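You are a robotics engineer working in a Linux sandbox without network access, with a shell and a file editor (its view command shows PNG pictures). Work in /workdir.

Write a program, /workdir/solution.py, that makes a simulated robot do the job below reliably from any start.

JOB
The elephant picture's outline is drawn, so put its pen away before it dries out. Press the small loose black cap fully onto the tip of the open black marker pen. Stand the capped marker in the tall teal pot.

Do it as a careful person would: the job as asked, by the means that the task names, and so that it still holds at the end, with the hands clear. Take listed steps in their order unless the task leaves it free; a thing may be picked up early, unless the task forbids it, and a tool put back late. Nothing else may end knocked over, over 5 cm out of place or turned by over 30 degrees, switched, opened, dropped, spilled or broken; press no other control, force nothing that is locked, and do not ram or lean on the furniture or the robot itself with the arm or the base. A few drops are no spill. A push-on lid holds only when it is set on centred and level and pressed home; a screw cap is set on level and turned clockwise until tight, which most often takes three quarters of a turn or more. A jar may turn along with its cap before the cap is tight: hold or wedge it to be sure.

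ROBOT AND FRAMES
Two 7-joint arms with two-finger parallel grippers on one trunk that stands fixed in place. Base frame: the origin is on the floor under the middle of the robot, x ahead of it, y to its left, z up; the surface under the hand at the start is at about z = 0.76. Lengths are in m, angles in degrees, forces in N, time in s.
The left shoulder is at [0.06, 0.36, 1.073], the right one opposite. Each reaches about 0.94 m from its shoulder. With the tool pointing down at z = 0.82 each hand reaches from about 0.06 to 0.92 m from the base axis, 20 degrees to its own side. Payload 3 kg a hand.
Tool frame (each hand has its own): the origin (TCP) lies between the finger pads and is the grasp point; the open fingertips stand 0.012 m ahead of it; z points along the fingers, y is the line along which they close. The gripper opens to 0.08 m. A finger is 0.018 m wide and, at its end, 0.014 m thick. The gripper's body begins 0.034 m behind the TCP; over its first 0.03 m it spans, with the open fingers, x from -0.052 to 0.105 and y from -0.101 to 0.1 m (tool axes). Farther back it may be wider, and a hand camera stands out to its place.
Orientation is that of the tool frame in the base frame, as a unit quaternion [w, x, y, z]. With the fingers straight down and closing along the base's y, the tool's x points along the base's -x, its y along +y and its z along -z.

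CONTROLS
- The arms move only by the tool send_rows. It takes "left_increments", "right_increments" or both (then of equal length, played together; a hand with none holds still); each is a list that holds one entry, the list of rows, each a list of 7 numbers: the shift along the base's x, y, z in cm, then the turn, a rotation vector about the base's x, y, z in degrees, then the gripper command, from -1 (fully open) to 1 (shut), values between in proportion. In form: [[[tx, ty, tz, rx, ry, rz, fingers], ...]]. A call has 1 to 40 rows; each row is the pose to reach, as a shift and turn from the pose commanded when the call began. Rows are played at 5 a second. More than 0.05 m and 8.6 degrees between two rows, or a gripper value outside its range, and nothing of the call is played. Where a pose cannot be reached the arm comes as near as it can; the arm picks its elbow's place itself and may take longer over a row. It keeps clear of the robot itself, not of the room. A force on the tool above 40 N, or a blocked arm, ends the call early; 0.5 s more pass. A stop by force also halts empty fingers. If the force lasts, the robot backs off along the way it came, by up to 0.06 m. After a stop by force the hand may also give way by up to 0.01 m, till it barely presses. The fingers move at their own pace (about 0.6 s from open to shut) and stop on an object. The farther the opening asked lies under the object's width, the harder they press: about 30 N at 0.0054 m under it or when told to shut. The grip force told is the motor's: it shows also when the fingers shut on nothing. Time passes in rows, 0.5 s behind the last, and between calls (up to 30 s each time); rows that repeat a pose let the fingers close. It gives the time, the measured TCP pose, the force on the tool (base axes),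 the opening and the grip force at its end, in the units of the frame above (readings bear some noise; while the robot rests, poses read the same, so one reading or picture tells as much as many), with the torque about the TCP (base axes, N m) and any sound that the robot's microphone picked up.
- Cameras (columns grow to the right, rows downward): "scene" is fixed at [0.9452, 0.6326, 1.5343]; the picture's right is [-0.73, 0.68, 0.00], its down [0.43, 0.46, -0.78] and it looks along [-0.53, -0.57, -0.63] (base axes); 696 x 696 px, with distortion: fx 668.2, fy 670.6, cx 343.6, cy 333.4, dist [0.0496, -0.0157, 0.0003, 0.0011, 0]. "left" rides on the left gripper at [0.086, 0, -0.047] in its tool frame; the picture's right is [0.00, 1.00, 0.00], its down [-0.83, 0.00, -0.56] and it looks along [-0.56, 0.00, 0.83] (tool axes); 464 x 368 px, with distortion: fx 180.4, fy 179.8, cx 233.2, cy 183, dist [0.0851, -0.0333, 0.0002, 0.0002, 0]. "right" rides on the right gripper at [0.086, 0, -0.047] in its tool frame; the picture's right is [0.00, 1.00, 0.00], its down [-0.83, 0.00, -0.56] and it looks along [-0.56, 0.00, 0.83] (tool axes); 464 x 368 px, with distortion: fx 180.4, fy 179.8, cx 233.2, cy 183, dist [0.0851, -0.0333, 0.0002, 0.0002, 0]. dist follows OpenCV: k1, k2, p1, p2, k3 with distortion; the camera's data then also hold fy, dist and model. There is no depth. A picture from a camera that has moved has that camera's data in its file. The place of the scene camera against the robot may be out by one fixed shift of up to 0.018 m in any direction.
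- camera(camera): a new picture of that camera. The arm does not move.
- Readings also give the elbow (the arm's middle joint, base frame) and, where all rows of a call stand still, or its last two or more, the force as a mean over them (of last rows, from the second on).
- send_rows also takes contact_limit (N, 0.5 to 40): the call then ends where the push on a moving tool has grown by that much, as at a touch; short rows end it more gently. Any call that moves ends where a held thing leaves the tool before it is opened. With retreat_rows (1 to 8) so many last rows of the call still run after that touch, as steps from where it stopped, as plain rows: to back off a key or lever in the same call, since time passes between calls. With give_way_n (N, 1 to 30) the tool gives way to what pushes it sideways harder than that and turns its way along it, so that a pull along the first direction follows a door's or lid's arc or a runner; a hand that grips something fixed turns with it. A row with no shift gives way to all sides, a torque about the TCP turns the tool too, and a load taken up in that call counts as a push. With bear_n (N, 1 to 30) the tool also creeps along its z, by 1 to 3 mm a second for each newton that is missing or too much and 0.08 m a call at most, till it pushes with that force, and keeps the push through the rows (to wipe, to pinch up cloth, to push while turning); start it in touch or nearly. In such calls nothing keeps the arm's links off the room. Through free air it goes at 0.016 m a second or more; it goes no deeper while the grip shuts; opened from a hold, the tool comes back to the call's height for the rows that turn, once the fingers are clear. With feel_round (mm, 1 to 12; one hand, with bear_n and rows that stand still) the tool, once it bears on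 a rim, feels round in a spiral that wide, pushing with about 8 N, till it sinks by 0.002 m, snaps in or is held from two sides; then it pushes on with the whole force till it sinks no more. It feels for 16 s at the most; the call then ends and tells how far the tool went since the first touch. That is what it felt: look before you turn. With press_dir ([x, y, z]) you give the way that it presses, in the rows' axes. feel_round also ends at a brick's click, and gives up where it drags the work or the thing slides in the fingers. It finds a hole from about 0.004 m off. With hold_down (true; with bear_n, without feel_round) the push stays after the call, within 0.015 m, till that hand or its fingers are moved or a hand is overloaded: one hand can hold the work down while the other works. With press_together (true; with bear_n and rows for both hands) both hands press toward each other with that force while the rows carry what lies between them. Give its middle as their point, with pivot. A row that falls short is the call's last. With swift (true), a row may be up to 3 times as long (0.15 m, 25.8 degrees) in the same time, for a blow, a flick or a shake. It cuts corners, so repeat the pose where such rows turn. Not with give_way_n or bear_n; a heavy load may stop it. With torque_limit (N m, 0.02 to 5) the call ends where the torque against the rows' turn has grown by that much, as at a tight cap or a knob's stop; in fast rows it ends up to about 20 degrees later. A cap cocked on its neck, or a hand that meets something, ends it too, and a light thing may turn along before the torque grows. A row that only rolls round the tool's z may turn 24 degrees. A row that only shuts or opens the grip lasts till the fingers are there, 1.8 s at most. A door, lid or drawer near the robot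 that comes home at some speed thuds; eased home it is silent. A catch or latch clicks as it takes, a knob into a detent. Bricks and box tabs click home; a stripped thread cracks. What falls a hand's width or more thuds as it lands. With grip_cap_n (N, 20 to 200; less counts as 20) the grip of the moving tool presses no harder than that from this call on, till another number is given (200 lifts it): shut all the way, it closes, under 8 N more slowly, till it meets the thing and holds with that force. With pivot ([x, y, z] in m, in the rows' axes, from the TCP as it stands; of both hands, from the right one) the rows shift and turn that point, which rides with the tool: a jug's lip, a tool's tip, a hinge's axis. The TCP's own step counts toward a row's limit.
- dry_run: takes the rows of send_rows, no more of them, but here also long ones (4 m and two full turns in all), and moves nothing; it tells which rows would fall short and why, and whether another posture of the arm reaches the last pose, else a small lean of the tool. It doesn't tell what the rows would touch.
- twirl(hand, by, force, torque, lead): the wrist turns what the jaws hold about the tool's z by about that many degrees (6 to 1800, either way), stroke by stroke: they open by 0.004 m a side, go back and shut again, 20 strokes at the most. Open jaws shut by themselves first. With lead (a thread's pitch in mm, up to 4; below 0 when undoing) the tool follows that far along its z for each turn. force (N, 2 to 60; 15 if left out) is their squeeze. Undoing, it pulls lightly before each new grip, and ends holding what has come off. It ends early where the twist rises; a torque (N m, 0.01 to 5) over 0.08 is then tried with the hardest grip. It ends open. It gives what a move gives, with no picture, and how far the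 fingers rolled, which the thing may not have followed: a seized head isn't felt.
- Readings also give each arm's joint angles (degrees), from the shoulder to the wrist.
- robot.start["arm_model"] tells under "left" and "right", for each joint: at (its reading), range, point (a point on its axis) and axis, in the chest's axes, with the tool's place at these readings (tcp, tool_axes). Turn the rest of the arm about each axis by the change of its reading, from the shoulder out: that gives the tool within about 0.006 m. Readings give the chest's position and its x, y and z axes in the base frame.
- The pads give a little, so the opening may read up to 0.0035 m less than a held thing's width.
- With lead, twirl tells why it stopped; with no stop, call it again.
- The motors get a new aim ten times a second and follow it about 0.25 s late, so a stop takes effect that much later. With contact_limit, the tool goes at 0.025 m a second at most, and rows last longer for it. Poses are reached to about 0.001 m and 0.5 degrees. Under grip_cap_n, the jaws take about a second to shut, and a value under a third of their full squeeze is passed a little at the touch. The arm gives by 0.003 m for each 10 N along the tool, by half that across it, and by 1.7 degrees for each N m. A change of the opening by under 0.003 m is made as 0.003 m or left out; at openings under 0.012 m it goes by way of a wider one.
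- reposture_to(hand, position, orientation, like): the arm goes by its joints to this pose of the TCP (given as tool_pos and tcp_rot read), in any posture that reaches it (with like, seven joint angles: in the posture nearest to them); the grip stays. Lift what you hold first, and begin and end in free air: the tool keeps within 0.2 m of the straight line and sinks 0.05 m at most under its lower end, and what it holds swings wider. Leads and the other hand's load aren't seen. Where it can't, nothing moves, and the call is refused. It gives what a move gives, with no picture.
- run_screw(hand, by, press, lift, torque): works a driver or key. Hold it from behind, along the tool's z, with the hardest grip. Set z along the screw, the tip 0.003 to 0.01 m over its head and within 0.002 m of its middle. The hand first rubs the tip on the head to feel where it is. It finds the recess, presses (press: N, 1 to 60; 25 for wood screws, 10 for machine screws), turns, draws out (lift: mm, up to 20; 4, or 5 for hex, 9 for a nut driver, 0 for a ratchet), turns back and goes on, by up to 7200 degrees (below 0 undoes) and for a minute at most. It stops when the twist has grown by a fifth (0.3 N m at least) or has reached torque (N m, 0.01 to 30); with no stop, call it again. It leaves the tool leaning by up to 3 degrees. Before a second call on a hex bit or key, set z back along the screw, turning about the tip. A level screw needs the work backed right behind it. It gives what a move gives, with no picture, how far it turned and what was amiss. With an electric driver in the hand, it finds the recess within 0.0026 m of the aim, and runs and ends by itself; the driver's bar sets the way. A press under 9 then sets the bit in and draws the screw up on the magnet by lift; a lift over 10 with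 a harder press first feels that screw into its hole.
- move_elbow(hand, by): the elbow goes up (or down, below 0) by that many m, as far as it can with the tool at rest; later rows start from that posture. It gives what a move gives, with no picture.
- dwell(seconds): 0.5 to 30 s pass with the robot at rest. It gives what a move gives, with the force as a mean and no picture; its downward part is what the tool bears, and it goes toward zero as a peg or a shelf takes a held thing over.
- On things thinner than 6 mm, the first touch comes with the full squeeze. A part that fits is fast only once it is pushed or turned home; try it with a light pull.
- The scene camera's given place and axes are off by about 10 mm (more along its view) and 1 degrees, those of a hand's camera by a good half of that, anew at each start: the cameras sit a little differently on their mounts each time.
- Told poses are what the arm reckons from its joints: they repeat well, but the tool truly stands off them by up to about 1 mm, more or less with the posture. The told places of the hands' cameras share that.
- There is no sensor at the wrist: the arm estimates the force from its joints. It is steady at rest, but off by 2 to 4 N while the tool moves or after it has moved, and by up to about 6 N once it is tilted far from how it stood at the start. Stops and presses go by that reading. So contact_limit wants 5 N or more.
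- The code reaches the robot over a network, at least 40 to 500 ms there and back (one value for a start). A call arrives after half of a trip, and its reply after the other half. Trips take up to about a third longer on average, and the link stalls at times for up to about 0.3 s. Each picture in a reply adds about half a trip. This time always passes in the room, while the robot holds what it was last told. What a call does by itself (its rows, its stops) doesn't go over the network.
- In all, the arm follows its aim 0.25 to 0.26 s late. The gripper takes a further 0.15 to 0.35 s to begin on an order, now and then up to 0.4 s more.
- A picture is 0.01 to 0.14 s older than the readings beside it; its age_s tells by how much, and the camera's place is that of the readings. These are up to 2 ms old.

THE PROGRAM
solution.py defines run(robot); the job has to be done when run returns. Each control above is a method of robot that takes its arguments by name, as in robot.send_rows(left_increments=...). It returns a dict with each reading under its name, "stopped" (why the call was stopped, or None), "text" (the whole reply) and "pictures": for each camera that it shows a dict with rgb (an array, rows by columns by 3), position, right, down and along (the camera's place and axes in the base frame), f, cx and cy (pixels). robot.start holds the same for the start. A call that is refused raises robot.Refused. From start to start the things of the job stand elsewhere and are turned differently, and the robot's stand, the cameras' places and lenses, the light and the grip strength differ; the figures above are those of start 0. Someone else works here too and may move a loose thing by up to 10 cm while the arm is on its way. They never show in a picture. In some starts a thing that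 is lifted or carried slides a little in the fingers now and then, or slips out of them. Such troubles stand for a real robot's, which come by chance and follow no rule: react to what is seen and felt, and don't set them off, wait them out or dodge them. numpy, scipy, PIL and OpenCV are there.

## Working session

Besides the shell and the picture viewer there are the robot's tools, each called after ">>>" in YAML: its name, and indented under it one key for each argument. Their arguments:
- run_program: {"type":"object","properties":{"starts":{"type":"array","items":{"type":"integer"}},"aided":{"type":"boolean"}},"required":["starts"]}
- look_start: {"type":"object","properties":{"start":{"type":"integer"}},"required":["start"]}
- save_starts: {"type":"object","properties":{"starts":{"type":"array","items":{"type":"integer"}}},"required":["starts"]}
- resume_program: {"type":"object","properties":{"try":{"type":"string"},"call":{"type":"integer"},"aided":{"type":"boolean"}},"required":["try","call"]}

Start 0 reads:
t: 0.0
left_tool_pos: [0.5989, 0.3156, 1.1286]
left_tcp_rot: [0.0, 0.0, 1.0, 0.0]
left_ft_force: [0.0, 0.0, 0.0]
left_wrist_torque: [0.0, 0.0, 0.0]
left_opening: 0.0801
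left_grasp_force: 0.1
left_joint angles: [4.5, -3.3, 0.2, 113.8, 0.0, 69.4, 4.7]
left_elbow: [0.1239, 0.3548, 1.393]
right_tool_pos: [0.6695, -0.1271, 1.1325]
right_tcp_rot: [0.0, 0.0, 1.0, 0.0]
right_ft_force: [0.0, 0.0, 0.0]
right_wrist_torque: [0.0, 0.0, 0.0]
right_opening: 0.0801
right_grasp_force: 0.1
right_joint angles: [16.1, 17.2, 5.7, 86.7, -1.7, 76.2, 22.0]
right_elbow: [0.2231, -0.3041, 1.3511]
chest position: [0.0002, -0.0, 1.0731]
chest axes: [[1.0, 0.0, 0.0], [0.0, 1.0, 0.0], [0.0, 0.0, 1.0]]
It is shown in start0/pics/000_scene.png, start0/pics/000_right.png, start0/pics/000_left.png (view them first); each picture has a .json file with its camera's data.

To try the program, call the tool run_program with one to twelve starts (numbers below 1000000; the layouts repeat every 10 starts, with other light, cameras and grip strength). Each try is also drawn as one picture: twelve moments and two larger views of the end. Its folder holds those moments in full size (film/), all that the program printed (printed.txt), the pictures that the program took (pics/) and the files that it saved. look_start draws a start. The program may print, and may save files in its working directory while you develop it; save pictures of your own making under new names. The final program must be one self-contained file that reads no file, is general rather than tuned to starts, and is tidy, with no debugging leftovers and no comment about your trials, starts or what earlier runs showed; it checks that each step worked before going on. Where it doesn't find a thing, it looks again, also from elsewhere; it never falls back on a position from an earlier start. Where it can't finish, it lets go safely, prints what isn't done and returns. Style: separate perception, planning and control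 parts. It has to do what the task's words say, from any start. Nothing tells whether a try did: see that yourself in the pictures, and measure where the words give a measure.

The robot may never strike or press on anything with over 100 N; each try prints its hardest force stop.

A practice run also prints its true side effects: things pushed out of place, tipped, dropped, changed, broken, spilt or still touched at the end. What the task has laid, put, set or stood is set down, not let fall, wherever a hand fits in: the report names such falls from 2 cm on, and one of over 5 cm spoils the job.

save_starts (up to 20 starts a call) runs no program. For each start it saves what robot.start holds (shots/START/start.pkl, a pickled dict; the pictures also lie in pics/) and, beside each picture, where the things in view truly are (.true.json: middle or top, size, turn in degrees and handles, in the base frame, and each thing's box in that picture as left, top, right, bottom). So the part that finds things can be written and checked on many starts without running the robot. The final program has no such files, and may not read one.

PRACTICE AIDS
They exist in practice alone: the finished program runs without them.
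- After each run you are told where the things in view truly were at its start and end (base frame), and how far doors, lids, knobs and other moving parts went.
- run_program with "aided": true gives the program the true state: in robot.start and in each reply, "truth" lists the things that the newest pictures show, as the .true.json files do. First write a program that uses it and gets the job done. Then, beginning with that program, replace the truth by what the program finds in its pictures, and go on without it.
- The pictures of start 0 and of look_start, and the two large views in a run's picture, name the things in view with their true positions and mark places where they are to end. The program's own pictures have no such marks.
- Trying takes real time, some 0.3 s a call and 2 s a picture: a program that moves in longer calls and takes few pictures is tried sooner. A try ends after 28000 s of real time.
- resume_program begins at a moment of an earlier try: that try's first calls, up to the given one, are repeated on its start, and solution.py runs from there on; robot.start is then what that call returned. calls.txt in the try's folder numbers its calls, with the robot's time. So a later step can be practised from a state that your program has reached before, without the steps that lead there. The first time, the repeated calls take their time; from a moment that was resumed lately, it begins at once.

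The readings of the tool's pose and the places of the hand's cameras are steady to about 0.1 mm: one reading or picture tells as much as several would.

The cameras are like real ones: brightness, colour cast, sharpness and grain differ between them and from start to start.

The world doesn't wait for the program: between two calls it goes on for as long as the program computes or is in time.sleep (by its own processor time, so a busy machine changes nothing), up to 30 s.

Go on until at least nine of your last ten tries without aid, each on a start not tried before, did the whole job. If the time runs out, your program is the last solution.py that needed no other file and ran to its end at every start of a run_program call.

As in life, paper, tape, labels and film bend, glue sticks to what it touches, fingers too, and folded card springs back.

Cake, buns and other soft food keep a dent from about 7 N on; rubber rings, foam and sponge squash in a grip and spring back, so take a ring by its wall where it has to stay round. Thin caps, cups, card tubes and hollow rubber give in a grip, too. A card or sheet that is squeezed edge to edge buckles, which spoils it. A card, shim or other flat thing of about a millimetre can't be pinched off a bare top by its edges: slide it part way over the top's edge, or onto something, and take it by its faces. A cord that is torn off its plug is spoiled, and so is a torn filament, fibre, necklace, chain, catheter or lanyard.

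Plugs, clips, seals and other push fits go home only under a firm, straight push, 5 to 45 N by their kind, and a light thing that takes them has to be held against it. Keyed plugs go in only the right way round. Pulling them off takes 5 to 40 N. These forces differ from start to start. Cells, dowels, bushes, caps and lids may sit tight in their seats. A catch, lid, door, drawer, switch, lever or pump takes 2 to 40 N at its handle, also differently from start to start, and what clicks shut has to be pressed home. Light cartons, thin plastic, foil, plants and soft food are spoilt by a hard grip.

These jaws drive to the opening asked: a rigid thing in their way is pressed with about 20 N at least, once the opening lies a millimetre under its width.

```bash
cd /workdir; ls -laR . | head -60; cat start0/pics/*.json; nproc; free -g; python3 -c "import cv2, scipy, numpy; print(cv2.__version__, scipy.__version__, numpy.__version__)"; pip list 2>/dev/null
```

```text
.:
total 16
drwxr-xr-x  4 agent agent 4096 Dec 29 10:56 .
drwxr-xr-x 22 root  root  4096 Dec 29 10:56 ..
drwxr-xr-x  2 agent agent 4096 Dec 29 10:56 pics
drwxr-xr-x  3 agent agent 4096 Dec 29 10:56 start0

./pics:
total 8
drwxr-xr-x 2 agent agent 4096 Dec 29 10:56 .
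drwxr-xr-x 4 agent agent 4096 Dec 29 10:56 ..

./start0:
total 12
drwxr-xr-x 3 agent agent 4096 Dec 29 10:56 .
drwxr-xr-x 4 agent agent 4096 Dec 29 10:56 ..
drwxr-xr-x 2 agent agent 4096 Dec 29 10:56 pics

./start0/pics:
total 1140
drwxr-xr-x 2 agent agent   4096 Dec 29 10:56 .
drwxr-xr-x 3 agent agent   4096 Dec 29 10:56 ..
-rw-r--r-- 1 agent agent    275 Jan  1  1970 000_left.json
-rw-r--r-- 1 agent agent 276076 Jan  1  1970 000_left.png
-rw-r--r-- 1 agent agent    275 Jan  1  1970 000_right.json
-rw-r--r-- 1 agent agent 222677 Jan  1  1970 000_right.png
-rw-r--r-- 1 agent agent    276 Jan  1  1970 000_scene.json
-rw-r--r-- 1 agent agent 640535 Jan  1  1970 000_scene.png
{"position": [0.5131, 0.3158, 1.1762], "right": [-0.0006, 1.0, -0.0007], "down": [0.8272, 0.0009, 0.5618], "along": [0.5618, -0.0002, -0.8272], "f": 180.4, "cx": 233.2, "cy": 183.0, "fy": 179.8, "dist": [0.0851, -0.0333, 0.0002, 0.0002, 0], "model": "radial", "age_s": 0.029}{"position": [0.5834, -0.1277, 1.1796], "right": [-0.0007, 1.0, -0.0004], "down": [0.8273, 0.0007, 0.5618], "along": [0.5618, 0.0002, -0.8273], "f": 180.4, "cx": 233.2, "cy": 183.0, "fy": 179.8, "dist": [0.0851, -0.0333, 0.0002, 0.0002, 0], "model": "radial", "age_s": 0.028}{"position": [0.9452, 0.6326, 1.5343], "right": [-0.7318, 0.6816, 0.0], "down": [0.4277, 0.4592, -0.7786], "along": [-0.5307, -0.5698, -0.6275], "f": 668.2, "cx": 343.6, "cy": 333.4, "fy": 670.6, "dist": [0.0496, -0.0157, 0.0003, 0.0011, 0], "model": "radial", "age_s": 0.059}2
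               total        used        free      shared  buff/cache   available
Mem:               3           0           3           0           0           3
Swap:              0           0           0
4.12.0 1.16.1 2.3.5
```

View /workdir/start0/pics/000_scene.png

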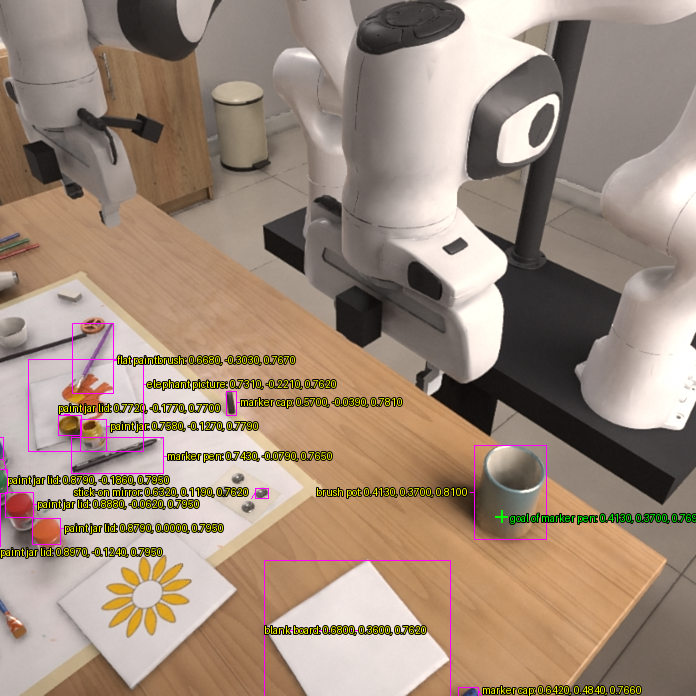

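View /workdir/start0/pics/000_right.png

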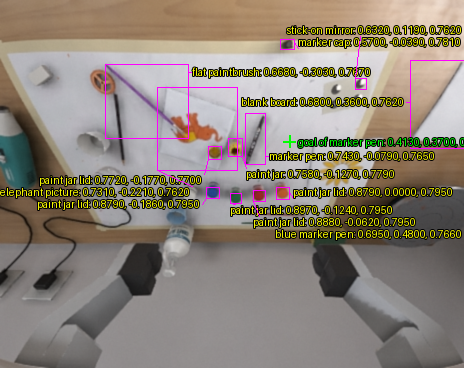

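View /workdir/start0/pics/000_left.png

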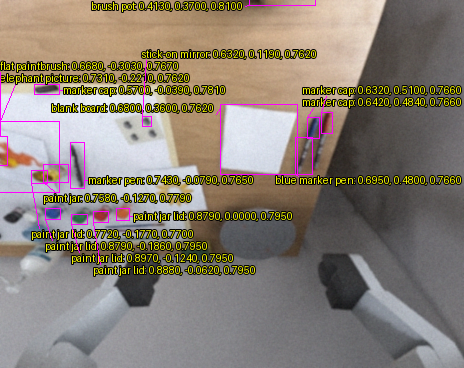

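>>> save_starts:
  starts: [0,1,2,3,4,5,6,7,8,9,10,11,12,13,14,15,16,17,18,19]

```text
shots/0: start.pkl, pics/000_scene.true.json, pics/000_right.true.json, pics/000_left.true.json
shots/1: start.pkl, pics/000_scene.true.json, pics/000_right.true.json, pics/000_left.true.json
shots/2: start.pkl, pics/000_scene.true.json, pics/000_right.true.json, pics/000_left.true.json
shots/3: start.pkl, pics/000_scene.true.json, pics/000_right.true.json, pics/000_left.true.json
shots/4: start.pkl, pics/000_scene.true.json, pics/000_right.true.json, pics/000_left.true.json
shots/5: start.pkl, pics/000_scene.true.json, pics/000_right.true.json, pics/000_left.true.json
shots/6: start.pkl, pics/000_scene.true.json, pics/000_right.true.json, pics/000_left.true.json
shots/7: start.pkl, pics/000_scene.true.json, pics/000_right.true.json, pics/000_left.true.json
shots/8: start.pkl, pics/000_scene.true.json, pics/000_right.true.json, pics/000_left.true.json
shots/9: start.pkl, pics/000_scene.true.json, pics/000_right.true.json, pics/000_left.true.json
shots/10: start.pkl, pics/000_scene.true.json, pics/000_right.true.json, pics/000_left.true.json
shots/11: start.pkl, pics/000_scene.true.json, pics/000_right.true.json, pics/000_left.true.json
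shots/12: start.pkl, pics/000_scene.true.json, pics/000_right.true.json, pics/000_left.true.json
shots/13: start.pkl, pics/000_scene.true.json, pics/000_right.true.json, pics/000_left.true.json
shots/14: start.pkl, pics/000_scene.true.json, pics/000_right.true.json, pics/000_left.true.json
shots/15: start.pkl, pics/000_scene.true.json, pics/000_right.true.json, pics/000_left.true.json
shots/16: start.pkl, pics/000_scene.true.json, pics/000_right.true.json, pics/000_left.true.json
shots/17: start.pkl, pics/000_scene.true.json, pics/000_right.true.json, pics/000_left.true.json
shots/18: start.pkl, pics/000_scene.true.json, pics/000_right.true.json, pics/000_left.true.json
shots/19: start.pkl, pics/000_scene.true.json, pics/000_right.true.json, pics/000_left.true.json
```

```bash
cd /workdir; ls -R shots/0; cat shots/0/pics/000_scene.true.json; echo; python3 -c "
import pickle
s=pickle.load(open('shots/0/start.pkl','rb'))
for k,v in s.items():
    if k=='pictures':
        for c,p in v.items(): print(c,{a:(b if a!='rgb' else b.shape) for a,b in p.items()})
    else: print(k,':',v)
"
```

```text
shots/0:
pics
start.pkl

shots/0/pics:
000_left.json
000_left.png
000_left.true.json
000_right.json
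000_right.png
000_right.true.json
000_scene.json
000_scene.png
000_scene.true.json
{"time_s": 0.0, "things": [{"name": "marker pen", "centre": [0.743, -0.079, 0.765], "size": [0.011, 0.011, 0.131], "yaw": 75.0, "tilt": 90, "foot_top_z": [0.759, 0.772], "box": [71, 437, 163, 473]}, {"name": "brush pot", "centre": [0.413, 0.37, 0.81], "size": [0.076, 0.076, 0.1], "yaw": -8.0, "tilt": 0, "foot_top_z": [0.76, 0.86], "box": [474, 445, 546, 539]}, {"name": "paint jar", "centre": [0.758, -0.127, 0.779], "size": [0.032, 0.032, 0.038], "yaw": -118.0, "tilt": 0, "foot_top_z": [0.76, 0.798], "box": [80, 419, 106, 451]}, {"name": "marker cap", "centre": [0.57, -0.039, 0.781], "size": [0.014, 0.012, 0.042], "yaw": -90.0, "tilt": 0, "foot_top_z": [0.76, 0.802], "box": [226, 391, 236, 415]}, {"name": "blank board", "centre": [0.68, 0.36, 0.762], "size": [0.152, 0.152, 0.005], "yaw": -97.0, "tilt": 0, "foot_top_z": [0.76, 0.765], "box": [264, 560, 450, 699]}, {"name": "paint jar lid", "centre": [0.772, -0.177, 0.77], "size": [0.032, 0.032, 0.011], "yaw": -90.0, "tilt": 180, "foot_top_z": [0.765, 0.776], "box": [58, 415, 81, 435]}, {"name": "elephant picture", "centre": [0.731, -0.221, 0.762], "size": [0.155, 0.155, 0.005], "yaw": -107.0, "tilt": 0, "foot_top_z": [0.76, 0.765], "box": [28, 359, 143, 451]}, {"name": "paint jar lid", "centre": [0.879, -0.186, 0.795], "size": [0.032, 0.032, 0.011], "yaw": -104.0, "tilt": 0, "foot_top_z": [0.79, 0.801], "box": [-20, 437, 3, 459]}, {"name": "marker cap", "centre": [0.642, 0.484, 0.766], "size": [0.014, 0.012, 0.042], "yaw": 85.0, "tilt": 90, "foot_top_z": [0.76, 0.772], "box": [458, 687, 478, 699]}, {"name": "paint jar lid", "centre": [0.897, -0.124, 0.795], "size": [0.032, 0.032, 0.011], "yaw": -91.0, "tilt": 0, "foot_top_z": [0.79, 0.801],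 "box": [-20, 469, 7, 493]}, {"name": "paint jar lid", "centre": [0.888, -0.062, 0.795], "size": [0.032, 0.032, 0.011], "yaw": -78.0, "tilt": 0, "foot_top_z": [0.79, 0.801], "box": [5, 492, 33, 517]}, {"name": "flat paintbrush", "centre": [0.668, -0.303, 0.767], "size": [0.189, 0.007, 0.007], "yaw": 45.0, "tilt": 4, "foot_top_z": [0.759, 0.775], "box": [72, 323, 113, 393]}, {"name": "blue marker pen", "centre": [0.695, 0.48, 0.766], "size": [0.011, 0.011, 0.131], "yaw": 85.0, "tilt": 90, "foot_top_z": [0.76, 0.772]}, {"name": "marker cap", "centre": [0.632, 0.51, 0.766], "size": [0.014, 0.012, 0.042], "yaw": 92.0, "tilt": 90, "foot_top_z": [0.76, 0.772]}, {"name": "paint jar lid", "centre": [0.879, 0.0, 0.795], "size": [0.032, 0.032, 0.011], "yaw": -115.0, "tilt": 0, "foot_top_z": [0.79, 0.801], "box": [32, 518, 60, 544]}, {"name": "stick-on mirror", "centre": [0.632, 0.119, 0.762], "size": [0.018, 0.018, 0.002], "yaw": -90.0, "tilt": 0, "foot_top_z": [0.761, 0.763], "box": [255, 488, 268, 498]}]}
stopped : None
text : t: 0.0
left_tool_pos: [0.5989, 0.3156, 1.1286]
left_tcp_rot: [0.0, 0.0, 1.0, 0.0]
left_ft_force: [0.0, 0.0, 0.0]
left_wrist_torque: [0.0, 0.0, 0.0]
left_opening: 0.0801
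left_grasp_force: 0.1
left_joint angles: [4.5, -3.3, 0.2, 113.8, 0.0, 69.4, 4.7]
left_elbow: [0.1239, 0.3548, 1.393]
right_tool_pos: [0.6695, -0.1271, 1.1325]
right_tcp_rot: [0.0, 0.0, 1.0, 0.0]
right_ft_force: [0.0, 0.0, 0.0]
right_wrist_torque: [0.0, 0.0, 0.0]
right_opening: 0.0801
right_grasp_force: 0.1
right_joint angles: [16.1, 17.2, 5.7, 86.7, -1.7, 76.2, 22.0]
right_elbow: [0.2231, -0.3041, 1.3511]
chest position: [0.0002, -0.0, 1.0731]
chest axes: [[1.0, 0.0, 0.0], [0.0, 1.0, 0.0], [0.0, 0.0, 1.0]]
t : 0.0
left_tool_pos : [0.5989, 0.3156, 1.1286]
left_tcp_rot : [0.0, 0.0, 1.0, 0.0]
left_ft_force : [0.0, 0.0, 0.0]
left_wrist_torque : [0.0, 0.0, 0.0]
left_opening : 0.0801
left_grasp_force : 0.1
left_joint angles : [4.5, -3.3, 0.2, 113.8, 0.0, 69.4, 4.7]
left_elbow : [0.1239, 0.3548, 1.393]
right_tool_pos : [0.6695, -0.1271, 1.1325]
right_tcp_rot : [0.0, 0.0, 1.0, 0.0]
right_ft_force : [0.0, 0.0, 0.0]
right_wrist_torque : [0.0, 0.0, 0.0]
right_opening : 0.0801
right_grasp_force : 0.1
right_joint angles : [16.1, 17.2, 5.7, 86.7, -1.7, 76.2, 22.0]
right_elbow : [0.2231, -0.3041, 1.3511]
chest position : [0.0002, -0.0, 1.0731]
chest axes : [[1.0, 0.0, 0.0], [0.0, 1.0, 0.0], [0.0, 0.0, 1.0]]
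scene {'position': array([0.9452, 0.6326, 1.5343]), 'right': array([-0.7318,  0.6816,  0.    ]), 'down': array([ 0.4277,  0.4592, -0.7786]), 'along': array([-0.5307, -0.5698, -0.6275]), 'f': 668.2, 'cx': 343.6, 'cy': 333.4, 'fy': 670.6, 'dist': array([ 0.0496, -0.0157,  0.0003,  0.0011,  0.    ]), 'model': 'radial', 'age_s': 0.059, 'rgb': (696, 696, 3)}
right {'position': array([ 0.5834, -0.1277,  1.1796]), 'right': array([-7.e-04,  1.e+00, -4.e-04]), 'down': array([8.273e-01, 7.000e-04, 5.618e-01]), 'along': array([ 5.618e-01,  2.000e-04, -8.273e-01]), 'f': 180.4, 'cx': 233.2, 'cy': 183.0, 'fy': 179.8, 'dist': array([ 0.0851, -0.0333,  0.0002,  0.0002,  0.    ]), 'model': 'radial', 'age_s': 0.028, 'rgb': (368, 464, 3)}
left {'position': array([0.5131, 0.3158, 1.1762]), 'right': array([-6.e-04,  1.e+00, -7.e-04]), 'down': array([0.8272, 0.0009, 0.5618]), 'along': array([ 5.618e-01, -2.000e-04, -8.272e-01]), 'f': 180.4, 'cx': 233.2, 'cy': 183.0, 'fy': 179.8, 'dist': array([ 0.0851, -0.0333,  0.0002,  0.0002,  0.    ]), 'model': 'radial', 'age_s': 0.029, 'rgb': (368, 464, 3)}
arm_model : {'left': {'at': [4.48, -3.26, 0.23, 113.82, 0.0, 69.42, 4.69], 'range': [[-164.0, 164.0], [-99.0, 99.0], [-164.0, 164.0], [6.0, 174.0], [-164.0, 164.0], [-33.0, 179.0], [-209.0, 119.0]], 'point': [[0.06, 0.36, 0.0], [0.06, 0.36, 0.0], [0.0421, 0.3614, 0.3155], [0.1242, 0.3546, 0.3202], [0.5114, 0.3227, 0.2625], [0.5114, 0.3227, 0.2625], [0.5991, 0.3155, 0.1555]], 'axis': [[0.0, 0.0, -1.0], [0.0782, 0.9969, 0.0], [0.0566, -0.0044, -0.9984], [0.0822, 0.9966, 0.0002], [-0.9331, 0.0768, 0.3513], [0.0822, 0.9966, 0.0003], [-0.0001, -0.0003, 1.0]], 'slides': [False, False, False, False, False, False, False], 'tcp': [0.5991, 0.3156, 0.0555], 'tool_axes': [[-1.0, 0.0004, -0.0001], [0.0004, 1.0, 0.0003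], [0.0001, 0.0003, -1.0]]}, 'right': {'at': [16.15, 17.16, 5.65, 86.66, -1.71, 76.25, 21.96], 'range': [[-164.0, 164.0], [-99.0, 99.0], [-164.0, 164.0], [6.0, 174.0], [-164.0, 164.0], [-33.0, 179.0], [-209.0, 119.0]], 'point': [[0.06, -0.36, 0.0], [0.06, -0.36, 0.0], [0.1496, -0.3341, 0.3019], [0.2227, -0.3044, 0.2777], [0.5877, -0.1599, 0.2666], [0.5877, -0.1599, 0.2666], [0.6694, -0.127, 0.1596]], 'axis': [[0.0, 0.0, 1.0], [-0.2781, 0.9605, 0.0], [0.2835, 0.0821, 0.9555], [-0.3672, 0.9297, 0.0291], [0.9009, 0.3632, -0.2375], [-0.3739, 0.9275, 0.0], [0.0003, 0.0001, -1.0]], 'slides': [False, False, False, False, False, False, False], 'tcp': [0.6694, -0.127, 0.0596], 'tool_axes': [[-1.0, 0.0001, -0.0003], [0.0001, 1.0, 0.0001], [0.0003, 0.0001, -1.0]]}}
```

```bash
cd /workdir; cat > tl.py <<'E'
import json,pickle,sys,numpy as np
def truth(s):
    th={}
    for c in ['scene','left','right']:
        for t in json.load(open(f'shots/{s}/pics/000_{c}.true.json'))['things']:
            th.setdefault((t['name'],tuple(t['centre'])),t)
    return list(th.values())
if __name__=='__main__':
  for s in range(20):
    st=pickle.load(open(f'shots/{s}/start.pkl','rb'))
    print('==',s,st['left_tool_pos'],st['right_tool_pos'],st['pictures']['scene']['position'],st['pictures']['scene']['along'], st['chest position'])
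    for t in truth(s):
        if 'marker' in t['name'] or 'pot' in t['name']:
            print('   ',t['name'],t['centre'],t['size'],t['yaw'],t['tilt'],t['foot_top_z'])
E
python3 tl.py
python3 -c "
from PIL import Image
for k in range(2):
  W=Image.new('RGB',(696*3,696*2))
  for i in range(6):
    s=k*6+i
    W.paste(Image.open(f'shots/{s}/pics/000_scene.png'),(696*(i%3),696*(i//3)))
  W.save(f'/tmp/m{k}.png')
"
```

```text
== 0 [0.5989, 0.3156, 1.1286] [0.6695, -0.1271, 1.1325] [0.9452 0.6326 1.5343] [-0.5307 -0.5698 -0.6275] [0.0002, -0.0, 1.0731]
    marker pen [0.743, -0.079, 0.765] [0.011, 0.011, 0.131] 75.0 90 [0.759, 0.772]
    brush pot [0.413, 0.37, 0.81] [0.076, 0.076, 0.1] -8.0 0 [0.76, 0.86]
    marker cap [0.57, -0.039, 0.781] [0.014, 0.012, 0.042] -90.0 0 [0.76, 0.802]
    marker cap [0.642, 0.484, 0.766] [0.014, 0.012, 0.042] 85.0 90 [0.76, 0.772]
    blue marker pen [0.695, 0.48, 0.766] [0.011, 0.011, 0.131] 85.0 90 [0.76, 0.772]
    marker cap [0.632, 0.51, 0.766] [0.014, 0.012, 0.042] 92.0 90 [0.76, 0.772]
== 1 [0.5032, 0.2062, 1.1428] [0.6483, -0.2, 1.1083] [0.92   0.7009 1.4132] [-0.4894 -0.6824 -0.5429] [-0.0, -0.0001, 1.0732]
    marker pen [0.743, -0.13, 0.765] [0.011, 0.011, 0.131] 75.0 90 [0.759, 0.772]
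    brush pot [0.516, 0.341, 0.81] [0.076, 0.076, 0.1] 19.0 0 [0.76, 0.86]
    marker cap [0.57, -0.089, 0.781] [0.014, 0.012, 0.042] -90.0 0 [0.76, 0.802]
== 2 [0.6088, 0.2211, 1.1496] [0.547, -0.2154, 1.1044] [ 1.0578 -0.5357  1.8491] [-0.432   0.4693 -0.7702] [0.0002, -0.0001, 1.0732]
    marker pen [0.793, -0.08, 0.765] [0.011, 0.011, 0.131] 75.0 90 [0.759, 0.772]
    brush pot [0.527, 0.212, 0.81] [0.076, 0.076, 0.1] -18.0 0 [0.76, 0.86]
    marker cap [0.62, -0.039, 0.781] [0.014, 0.012, 0.042] -90.0 0 [0.76, 0.802]
== 3 [0.5657, 0.2305, 1.1668] [0.6279, -0.216, 1.1744] [0.831  0.4586 1.5872] [-0.4195 -0.5312 -0.7361] [-0.0001, 0.0001, 1.073]
    marker pen [0.743, -0.13, 0.765] [0.011, 0.011, 0.131] 75.0 90 [0.759, 0.772]
    brush pot [0.514, 0.216, 0.81] [0.076, 0.076, 0.1] -124.0 0 [0.76, 0.86]
    marker cap [0.57, -0.089, 0.781] [0.014, 0.012, 0.042] -90.0 0 [0.76, 0.802]
== 4 [0.5661, 0.1062, 1.1575] [0.4906, -0.314, 1.1105] [ 0.8875 -0.4506  1.5712] [-0.4679  0.4787 -0.7429] [-0.0001, -0.0, 1.0731]
    marker pen [0.693, -0.179, 0.765] [0.011, 0.011, 0.131] 75.0 90 [0.759, 0.772]
    brush pot [0.318, 0.023, 0.81] [0.076, 0.076, 0.1] 59.0 0 [0.76, 0.86]
    marker cap [0.52, -0.139, 0.781] [0.014, 0.012, 0.042] -90.0 0 [0.76, 0.802]
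== 5 [0.4901, 0.1866, 1.1305] [0.5154, -0.2317, 1.1551] [ 1.0063 -0.292   1.5233] [-0.6113  0.3055 -0.73  ] [0.0, 0.0, 1.0729]
    marker pen [0.743, -0.08, 0.765] [0.011, 0.011, 0.131] 75.0 90 [0.759, 0.772]
    brush pot [0.495, 0.188, 0.81] [0.076, 0.076, 0.1] 116.0 0 [0.76, 0.86]
    marker cap [0.57, -0.039, 0.781] [0.014, 0.012, 0.042] -90.0 0 [0.76, 0.802]
== 6 [0.5826, 0.2095, 1.0817] [0.553, -0.2277, 1.0765] [0.2095 0.5952 1.4406] [ 0.272  -0.7619 -0.5879] [-0.0002, -0.0, 1.073]
    marker pen [0.693, -0.129, 0.765] [0.011, 0.011, 0.131] 75.0 90 [0.759, 0.772]
    brush pot [0.423, 0.087, 0.81] [0.076, 0.076, 0.1] 177.0 0 [0.76, 0.86]
    marker cap [0.52, -0.089, 0.781] [0.014, 0.012, 0.042] -90.0 0 [0.76, 0.802]
    marker cap [0.592, 0.434, 0.766] [0.014, 0.012, 0.042] 85.0 90 [0.76, 0.772]
== 7 [0.4809, 0.2622, 1.1396] [0.5129, -0.1162, 1.1211] [0.1987 0.7951 1.3954] [ 0.2751 -0.8039 -0.5274] [-0.0, -0.0001, 1.0732]
    marker pen [0.793, -0.079, 0.765] [0.011, 0.011, 0.131] 75.0 90 [0.759, 0.772]
    brush pot [0.458, 0.314, 0.81] [0.076, 0.076, 0.1] 173.0 0 [0.76, 0.86]
    marker cap [0.62, -0.039, 0.781] [0.014, 0.012, 0.042] -90.0 0 [0.76, 0.802]
== 8 [0.6205, 0.2623, 1.1195] [0.5221, -0.189, 1.104] [0.4311 0.7489 1.473 ] [-0.0629 -0.7836 -0.618 ] [-0.0002, 0.0, 1.073]
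    marker pen [0.693, -0.18, 0.765] [0.011, 0.011, 0.131] 75.0 90 [0.759, 0.772]
    brush pot [0.406, 0.256, 0.81] [0.076, 0.076, 0.1] 4.0 0 [0.76, 0.86]
    marker cap [0.52, -0.139, 0.781] [0.014, 0.012, 0.042] -90.0 0 [0.76, 0.802]
    blue marker pen [0.645, 0.38, 0.766] [0.011, 0.011, 0.131] 85.0 90 [0.76, 0.772]
    marker cap [0.592, 0.384, 0.766] [0.014, 0.012, 0.042] 85.0 90 [0.76, 0.772]
    red marker pen [0.635, 0.412, 0.766] [0.011, 0.011, 0.131] 92.0 90 [0.76, 0.772]
    marker cap [0.582, 0.41, 0.766] [0.014, 0.012, 0.042] 92.0 90 [0.76, 0.772]
== 9 [0.6023, 0.2021, 1.1652] [0.514, -0.2697, 1.1114] [ 1.0317 -0.0846  1.6449] [-0.5324  0.1381 -0.8352] [-0.0001, -0.0, 1.0733]
    marker pen [0.793, -0.18, 0.765] [0.011, 0.011, 0.131] 75.0 90 [0.759, 0.772]
    brush pot [0.497, 0.032, 0.81] [0.076, 0.076, 0.1] -135.0 0 [0.76, 0.86]
    marker cap [0.62, -0.139, 0.781] [0.014, 0.012, 0.042] -90.0 0 [0.76, 0.802]
    marker cap [0.692, 0.384, 0.766] [0.014, 0.012, 0.042] 85.0 90 [0.76, 0.772]
== 10 [0.5747, 0.2776, 1.0827] [0.5436, -0.2011, 1.1043] [0.1297 0.7296 1.4349] [ 0.3502 -0.7204 -0.5987] [-0.0, 0.0, 1.073]
    marker pen [0.743, -0.08, 0.765] [0.011, 0.011, 0.131] 75.0 90 [0.759, 0.772]
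    brush pot [0.413, 0.37, 0.81] [0.076, 0.076, 0.1] -8.0 0 [0.76, 0.86]
    marker cap [0.57, -0.039, 0.781] [0.014, 0.012, 0.042] -90.0 0 [0.76, 0.802]
    marker cap [0.642, 0.484, 0.766] [0.014, 0.012, 0.042] 85.0 90 [0.76, 0.772]
    marker cap [0.632, 0.51, 0.766] [0.014, 0.012, 0.042] 92.0 90 [0.76, 0.772]
    blue marker pen [0.695, 0.48, 0.766] [0.011, 0.011, 0.131] 85.0 90 [0.76, 0.772]
== 11 [0.6231, 0.2653, 1.1752] [0.5452, -0.2274, 1.1138] [1.0093 0.4467 1.555 ] [-0.5866 -0.4292 -0.6868] [0.0001, 0.0, 1.0731]
    marker pen [0.743, -0.129, 0.765] [0.011, 0.011, 0.131] 75.0 90 [0.759, 0.772]
    brush pot [0.516, 0.341, 0.81] [0.076, 0.076, 0.1] 19.0 0 [0.76, 0.86]
    marker cap [0.57, -0.089, 0.781] [0.014, 0.012, 0.042] -90.0 0 [0.76, 0.802]
    marker cap [0.642, 0.434, 0.766] [0.014, 0.012, 0.042] 85.0 90 [0.76, 0.772]
    blue marker pen [0.695, 0.43, 0.766] [0.011, 0.011, 0.131] 85.0 90 [0.76, 0.772]
== 12 [0.543, 0.1963, 1.1644] [0.5686, -0.1743, 1.0843] [0.2123 0.6482 1.3654] [ 0.3474 -0.7692 -0.5363] [0.0, 0.0, 1.0729]
    marker pen [0.793, -0.08, 0.765] [0.011, 0.011, 0.131] 75.0 90 [0.759, 0.772]
    brush pot [0.527, 0.212, 0.81] [0.076, 0.076, 0.1] -18.0 0 [0.76, 0.86]
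    marker cap [0.62, -0.039, 0.781] [0.014, 0.012, 0.042] -90.0 0 [0.76, 0.802]
== 13 [0.6312, 0.2436, 1.1099] [0.5372, -0.2325, 1.149] [0.3646 0.6617 1.4193] [ 0.1405 -0.8048 -0.5766] [0.0, -0.0, 1.073]
    marker pen [0.743, -0.13, 0.765] [0.011, 0.011, 0.131] 75.0 90 [0.759, 0.772]
    brush pot [0.514, 0.216, 0.81] [0.076, 0.076, 0.1] -124.0 0 [0.76, 0.86]
    marker cap [0.642, 0.434, 0.766] [0.014, 0.012, 0.042] 85.0 90 [0.76, 0.772]
    marker cap [0.57, -0.089, 0.781] [0.014, 0.012, 0.042] -90.0 0 [0.76, 0.802]
    blue marker pen [0.695, 0.43, 0.766] [0.011, 0.011, 0.131] 85.0 90 [0.76, 0.772]
    marker cap [0.632, 0.46, 0.766] [0.014, 0.012, 0.042] 92.0 90 [0.76, 0.772]
    red marker pen [0.685, 0.462, 0.766] [0.011, 0.011, 0.131] 92.0 90 [0.76, 0.772]
== 14 [0.6092, 0.1075, 1.1432] [0.4459, -0.2548, 1.1154] [ 0.8434 -0.3739  1.6328] [-0.4127  0.4217 -0.8074] [-0.0, -0.0, 1.073]
    marker pen [0.693, -0.18, 0.765] [0.011, 0.011, 0.131] 75.0 90 [0.759, 0.772]
    brush pot [0.318, 0.023, 0.81] [0.076, 0.076, 0.1] 59.0 0 [0.76, 0.86]
    marker cap [0.52, -0.139, 0.781] [0.014, 0.012, 0.042] -90.0 0 [0.76, 0.802]
== 15 [0.4816, 0.1806, 1.1708] [0.5457, -0.2252, 1.1234] [0.7618 0.568  1.4705] [-0.3609 -0.6909 -0.6265] [-0.0001, 0.0001, 1.073]
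    marker pen [0.743, -0.079, 0.765] [0.011, 0.011, 0.131] 75.0 90 [0.759, 0.772]
    brush pot [0.495, 0.188, 0.81] [0.076, 0.076, 0.1] 116.0 0 [0.76, 0.86]
    marker cap [0.57, -0.039, 0.781] [0.014, 0.012, 0.042] -90.0 0 [0.76, 0.802]
== 16 [0.4948, 0.2037, 1.1756] [0.5772, -0.2355, 1.1367] [ 0.8766 -0.2702  1.616 ] [-0.466   0.3347 -0.819 ] [0.0, -0.0001, 1.073]
    marker pen [0.693, -0.13, 0.765] [0.011, 0.011, 0.131] 75.0 90 [0.759, 0.772]
    brush pot [0.423, 0.087, 0.81] [0.076, 0.076, 0.1] 177.0 0 [0.76, 0.86]
    marker cap [0.52, -0.089, 0.781] [0.014, 0.012, 0.042] -90.0 0 [0.76, 0.802]
== 17 [0.4612, 0.2878, 1.1138] [0.5911, -0.1209, 1.1305] [0.9504 0.5004 1.6259] [-0.4871 -0.4608 -0.7419] [0.0001, 0.0, 1.073]
    marker pen [0.793, -0.08, 0.765] [0.011, 0.011, 0.131] 75.0 90 [0.759, 0.772]
    brush pot [0.458, 0.314, 0.81] [0.076, 0.076, 0.1] 173.0 0 [0.76, 0.86]
    marker cap [0.62, -0.039, 0.781] [0.014, 0.012, 0.042] -90.0 0 [0.76, 0.802]
== 18 [0.5093, 0.1617, 1.1619] [0.6516, -0.2406, 1.1711] [0.7884 0.5304 1.5768] [-0.4196 -0.5464 -0.7248] [-0.0001, -0.0001, 1.0729]
    marker pen [0.693, -0.18, 0.765] [0.011, 0.011, 0.131] 75.0 90 [0.759, 0.772]
    brush pot [0.406, 0.256, 0.81] [0.076, 0.076, 0.1] 4.0 0 [0.76, 0.86]
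    marker cap [0.52, -0.139, 0.781] [0.014, 0.012, 0.042] -90.0 0 [0.76, 0.802]
== 19 [0.5241, 0.1275, 1.1332] [0.4405, -0.3195, 1.1211] [ 0.9269 -0.4229  1.6058] [-0.4447  0.4076 -0.7976] [0.0001, -0.0001, 1.073]
    marker pen [0.793, -0.18, 0.765] [0.011, 0.011, 0.131] 75.0 90 [0.759, 0.772]
    brush pot [0.497, 0.032, 0.81] [0.076, 0.076, 0.1] -135.0 0 [0.76, 0.86]
    marker cap [0.62, -0.139, 0.781] [0.014, 0.012, 0.042] -90.0 0 [0.76, 0.802]
```

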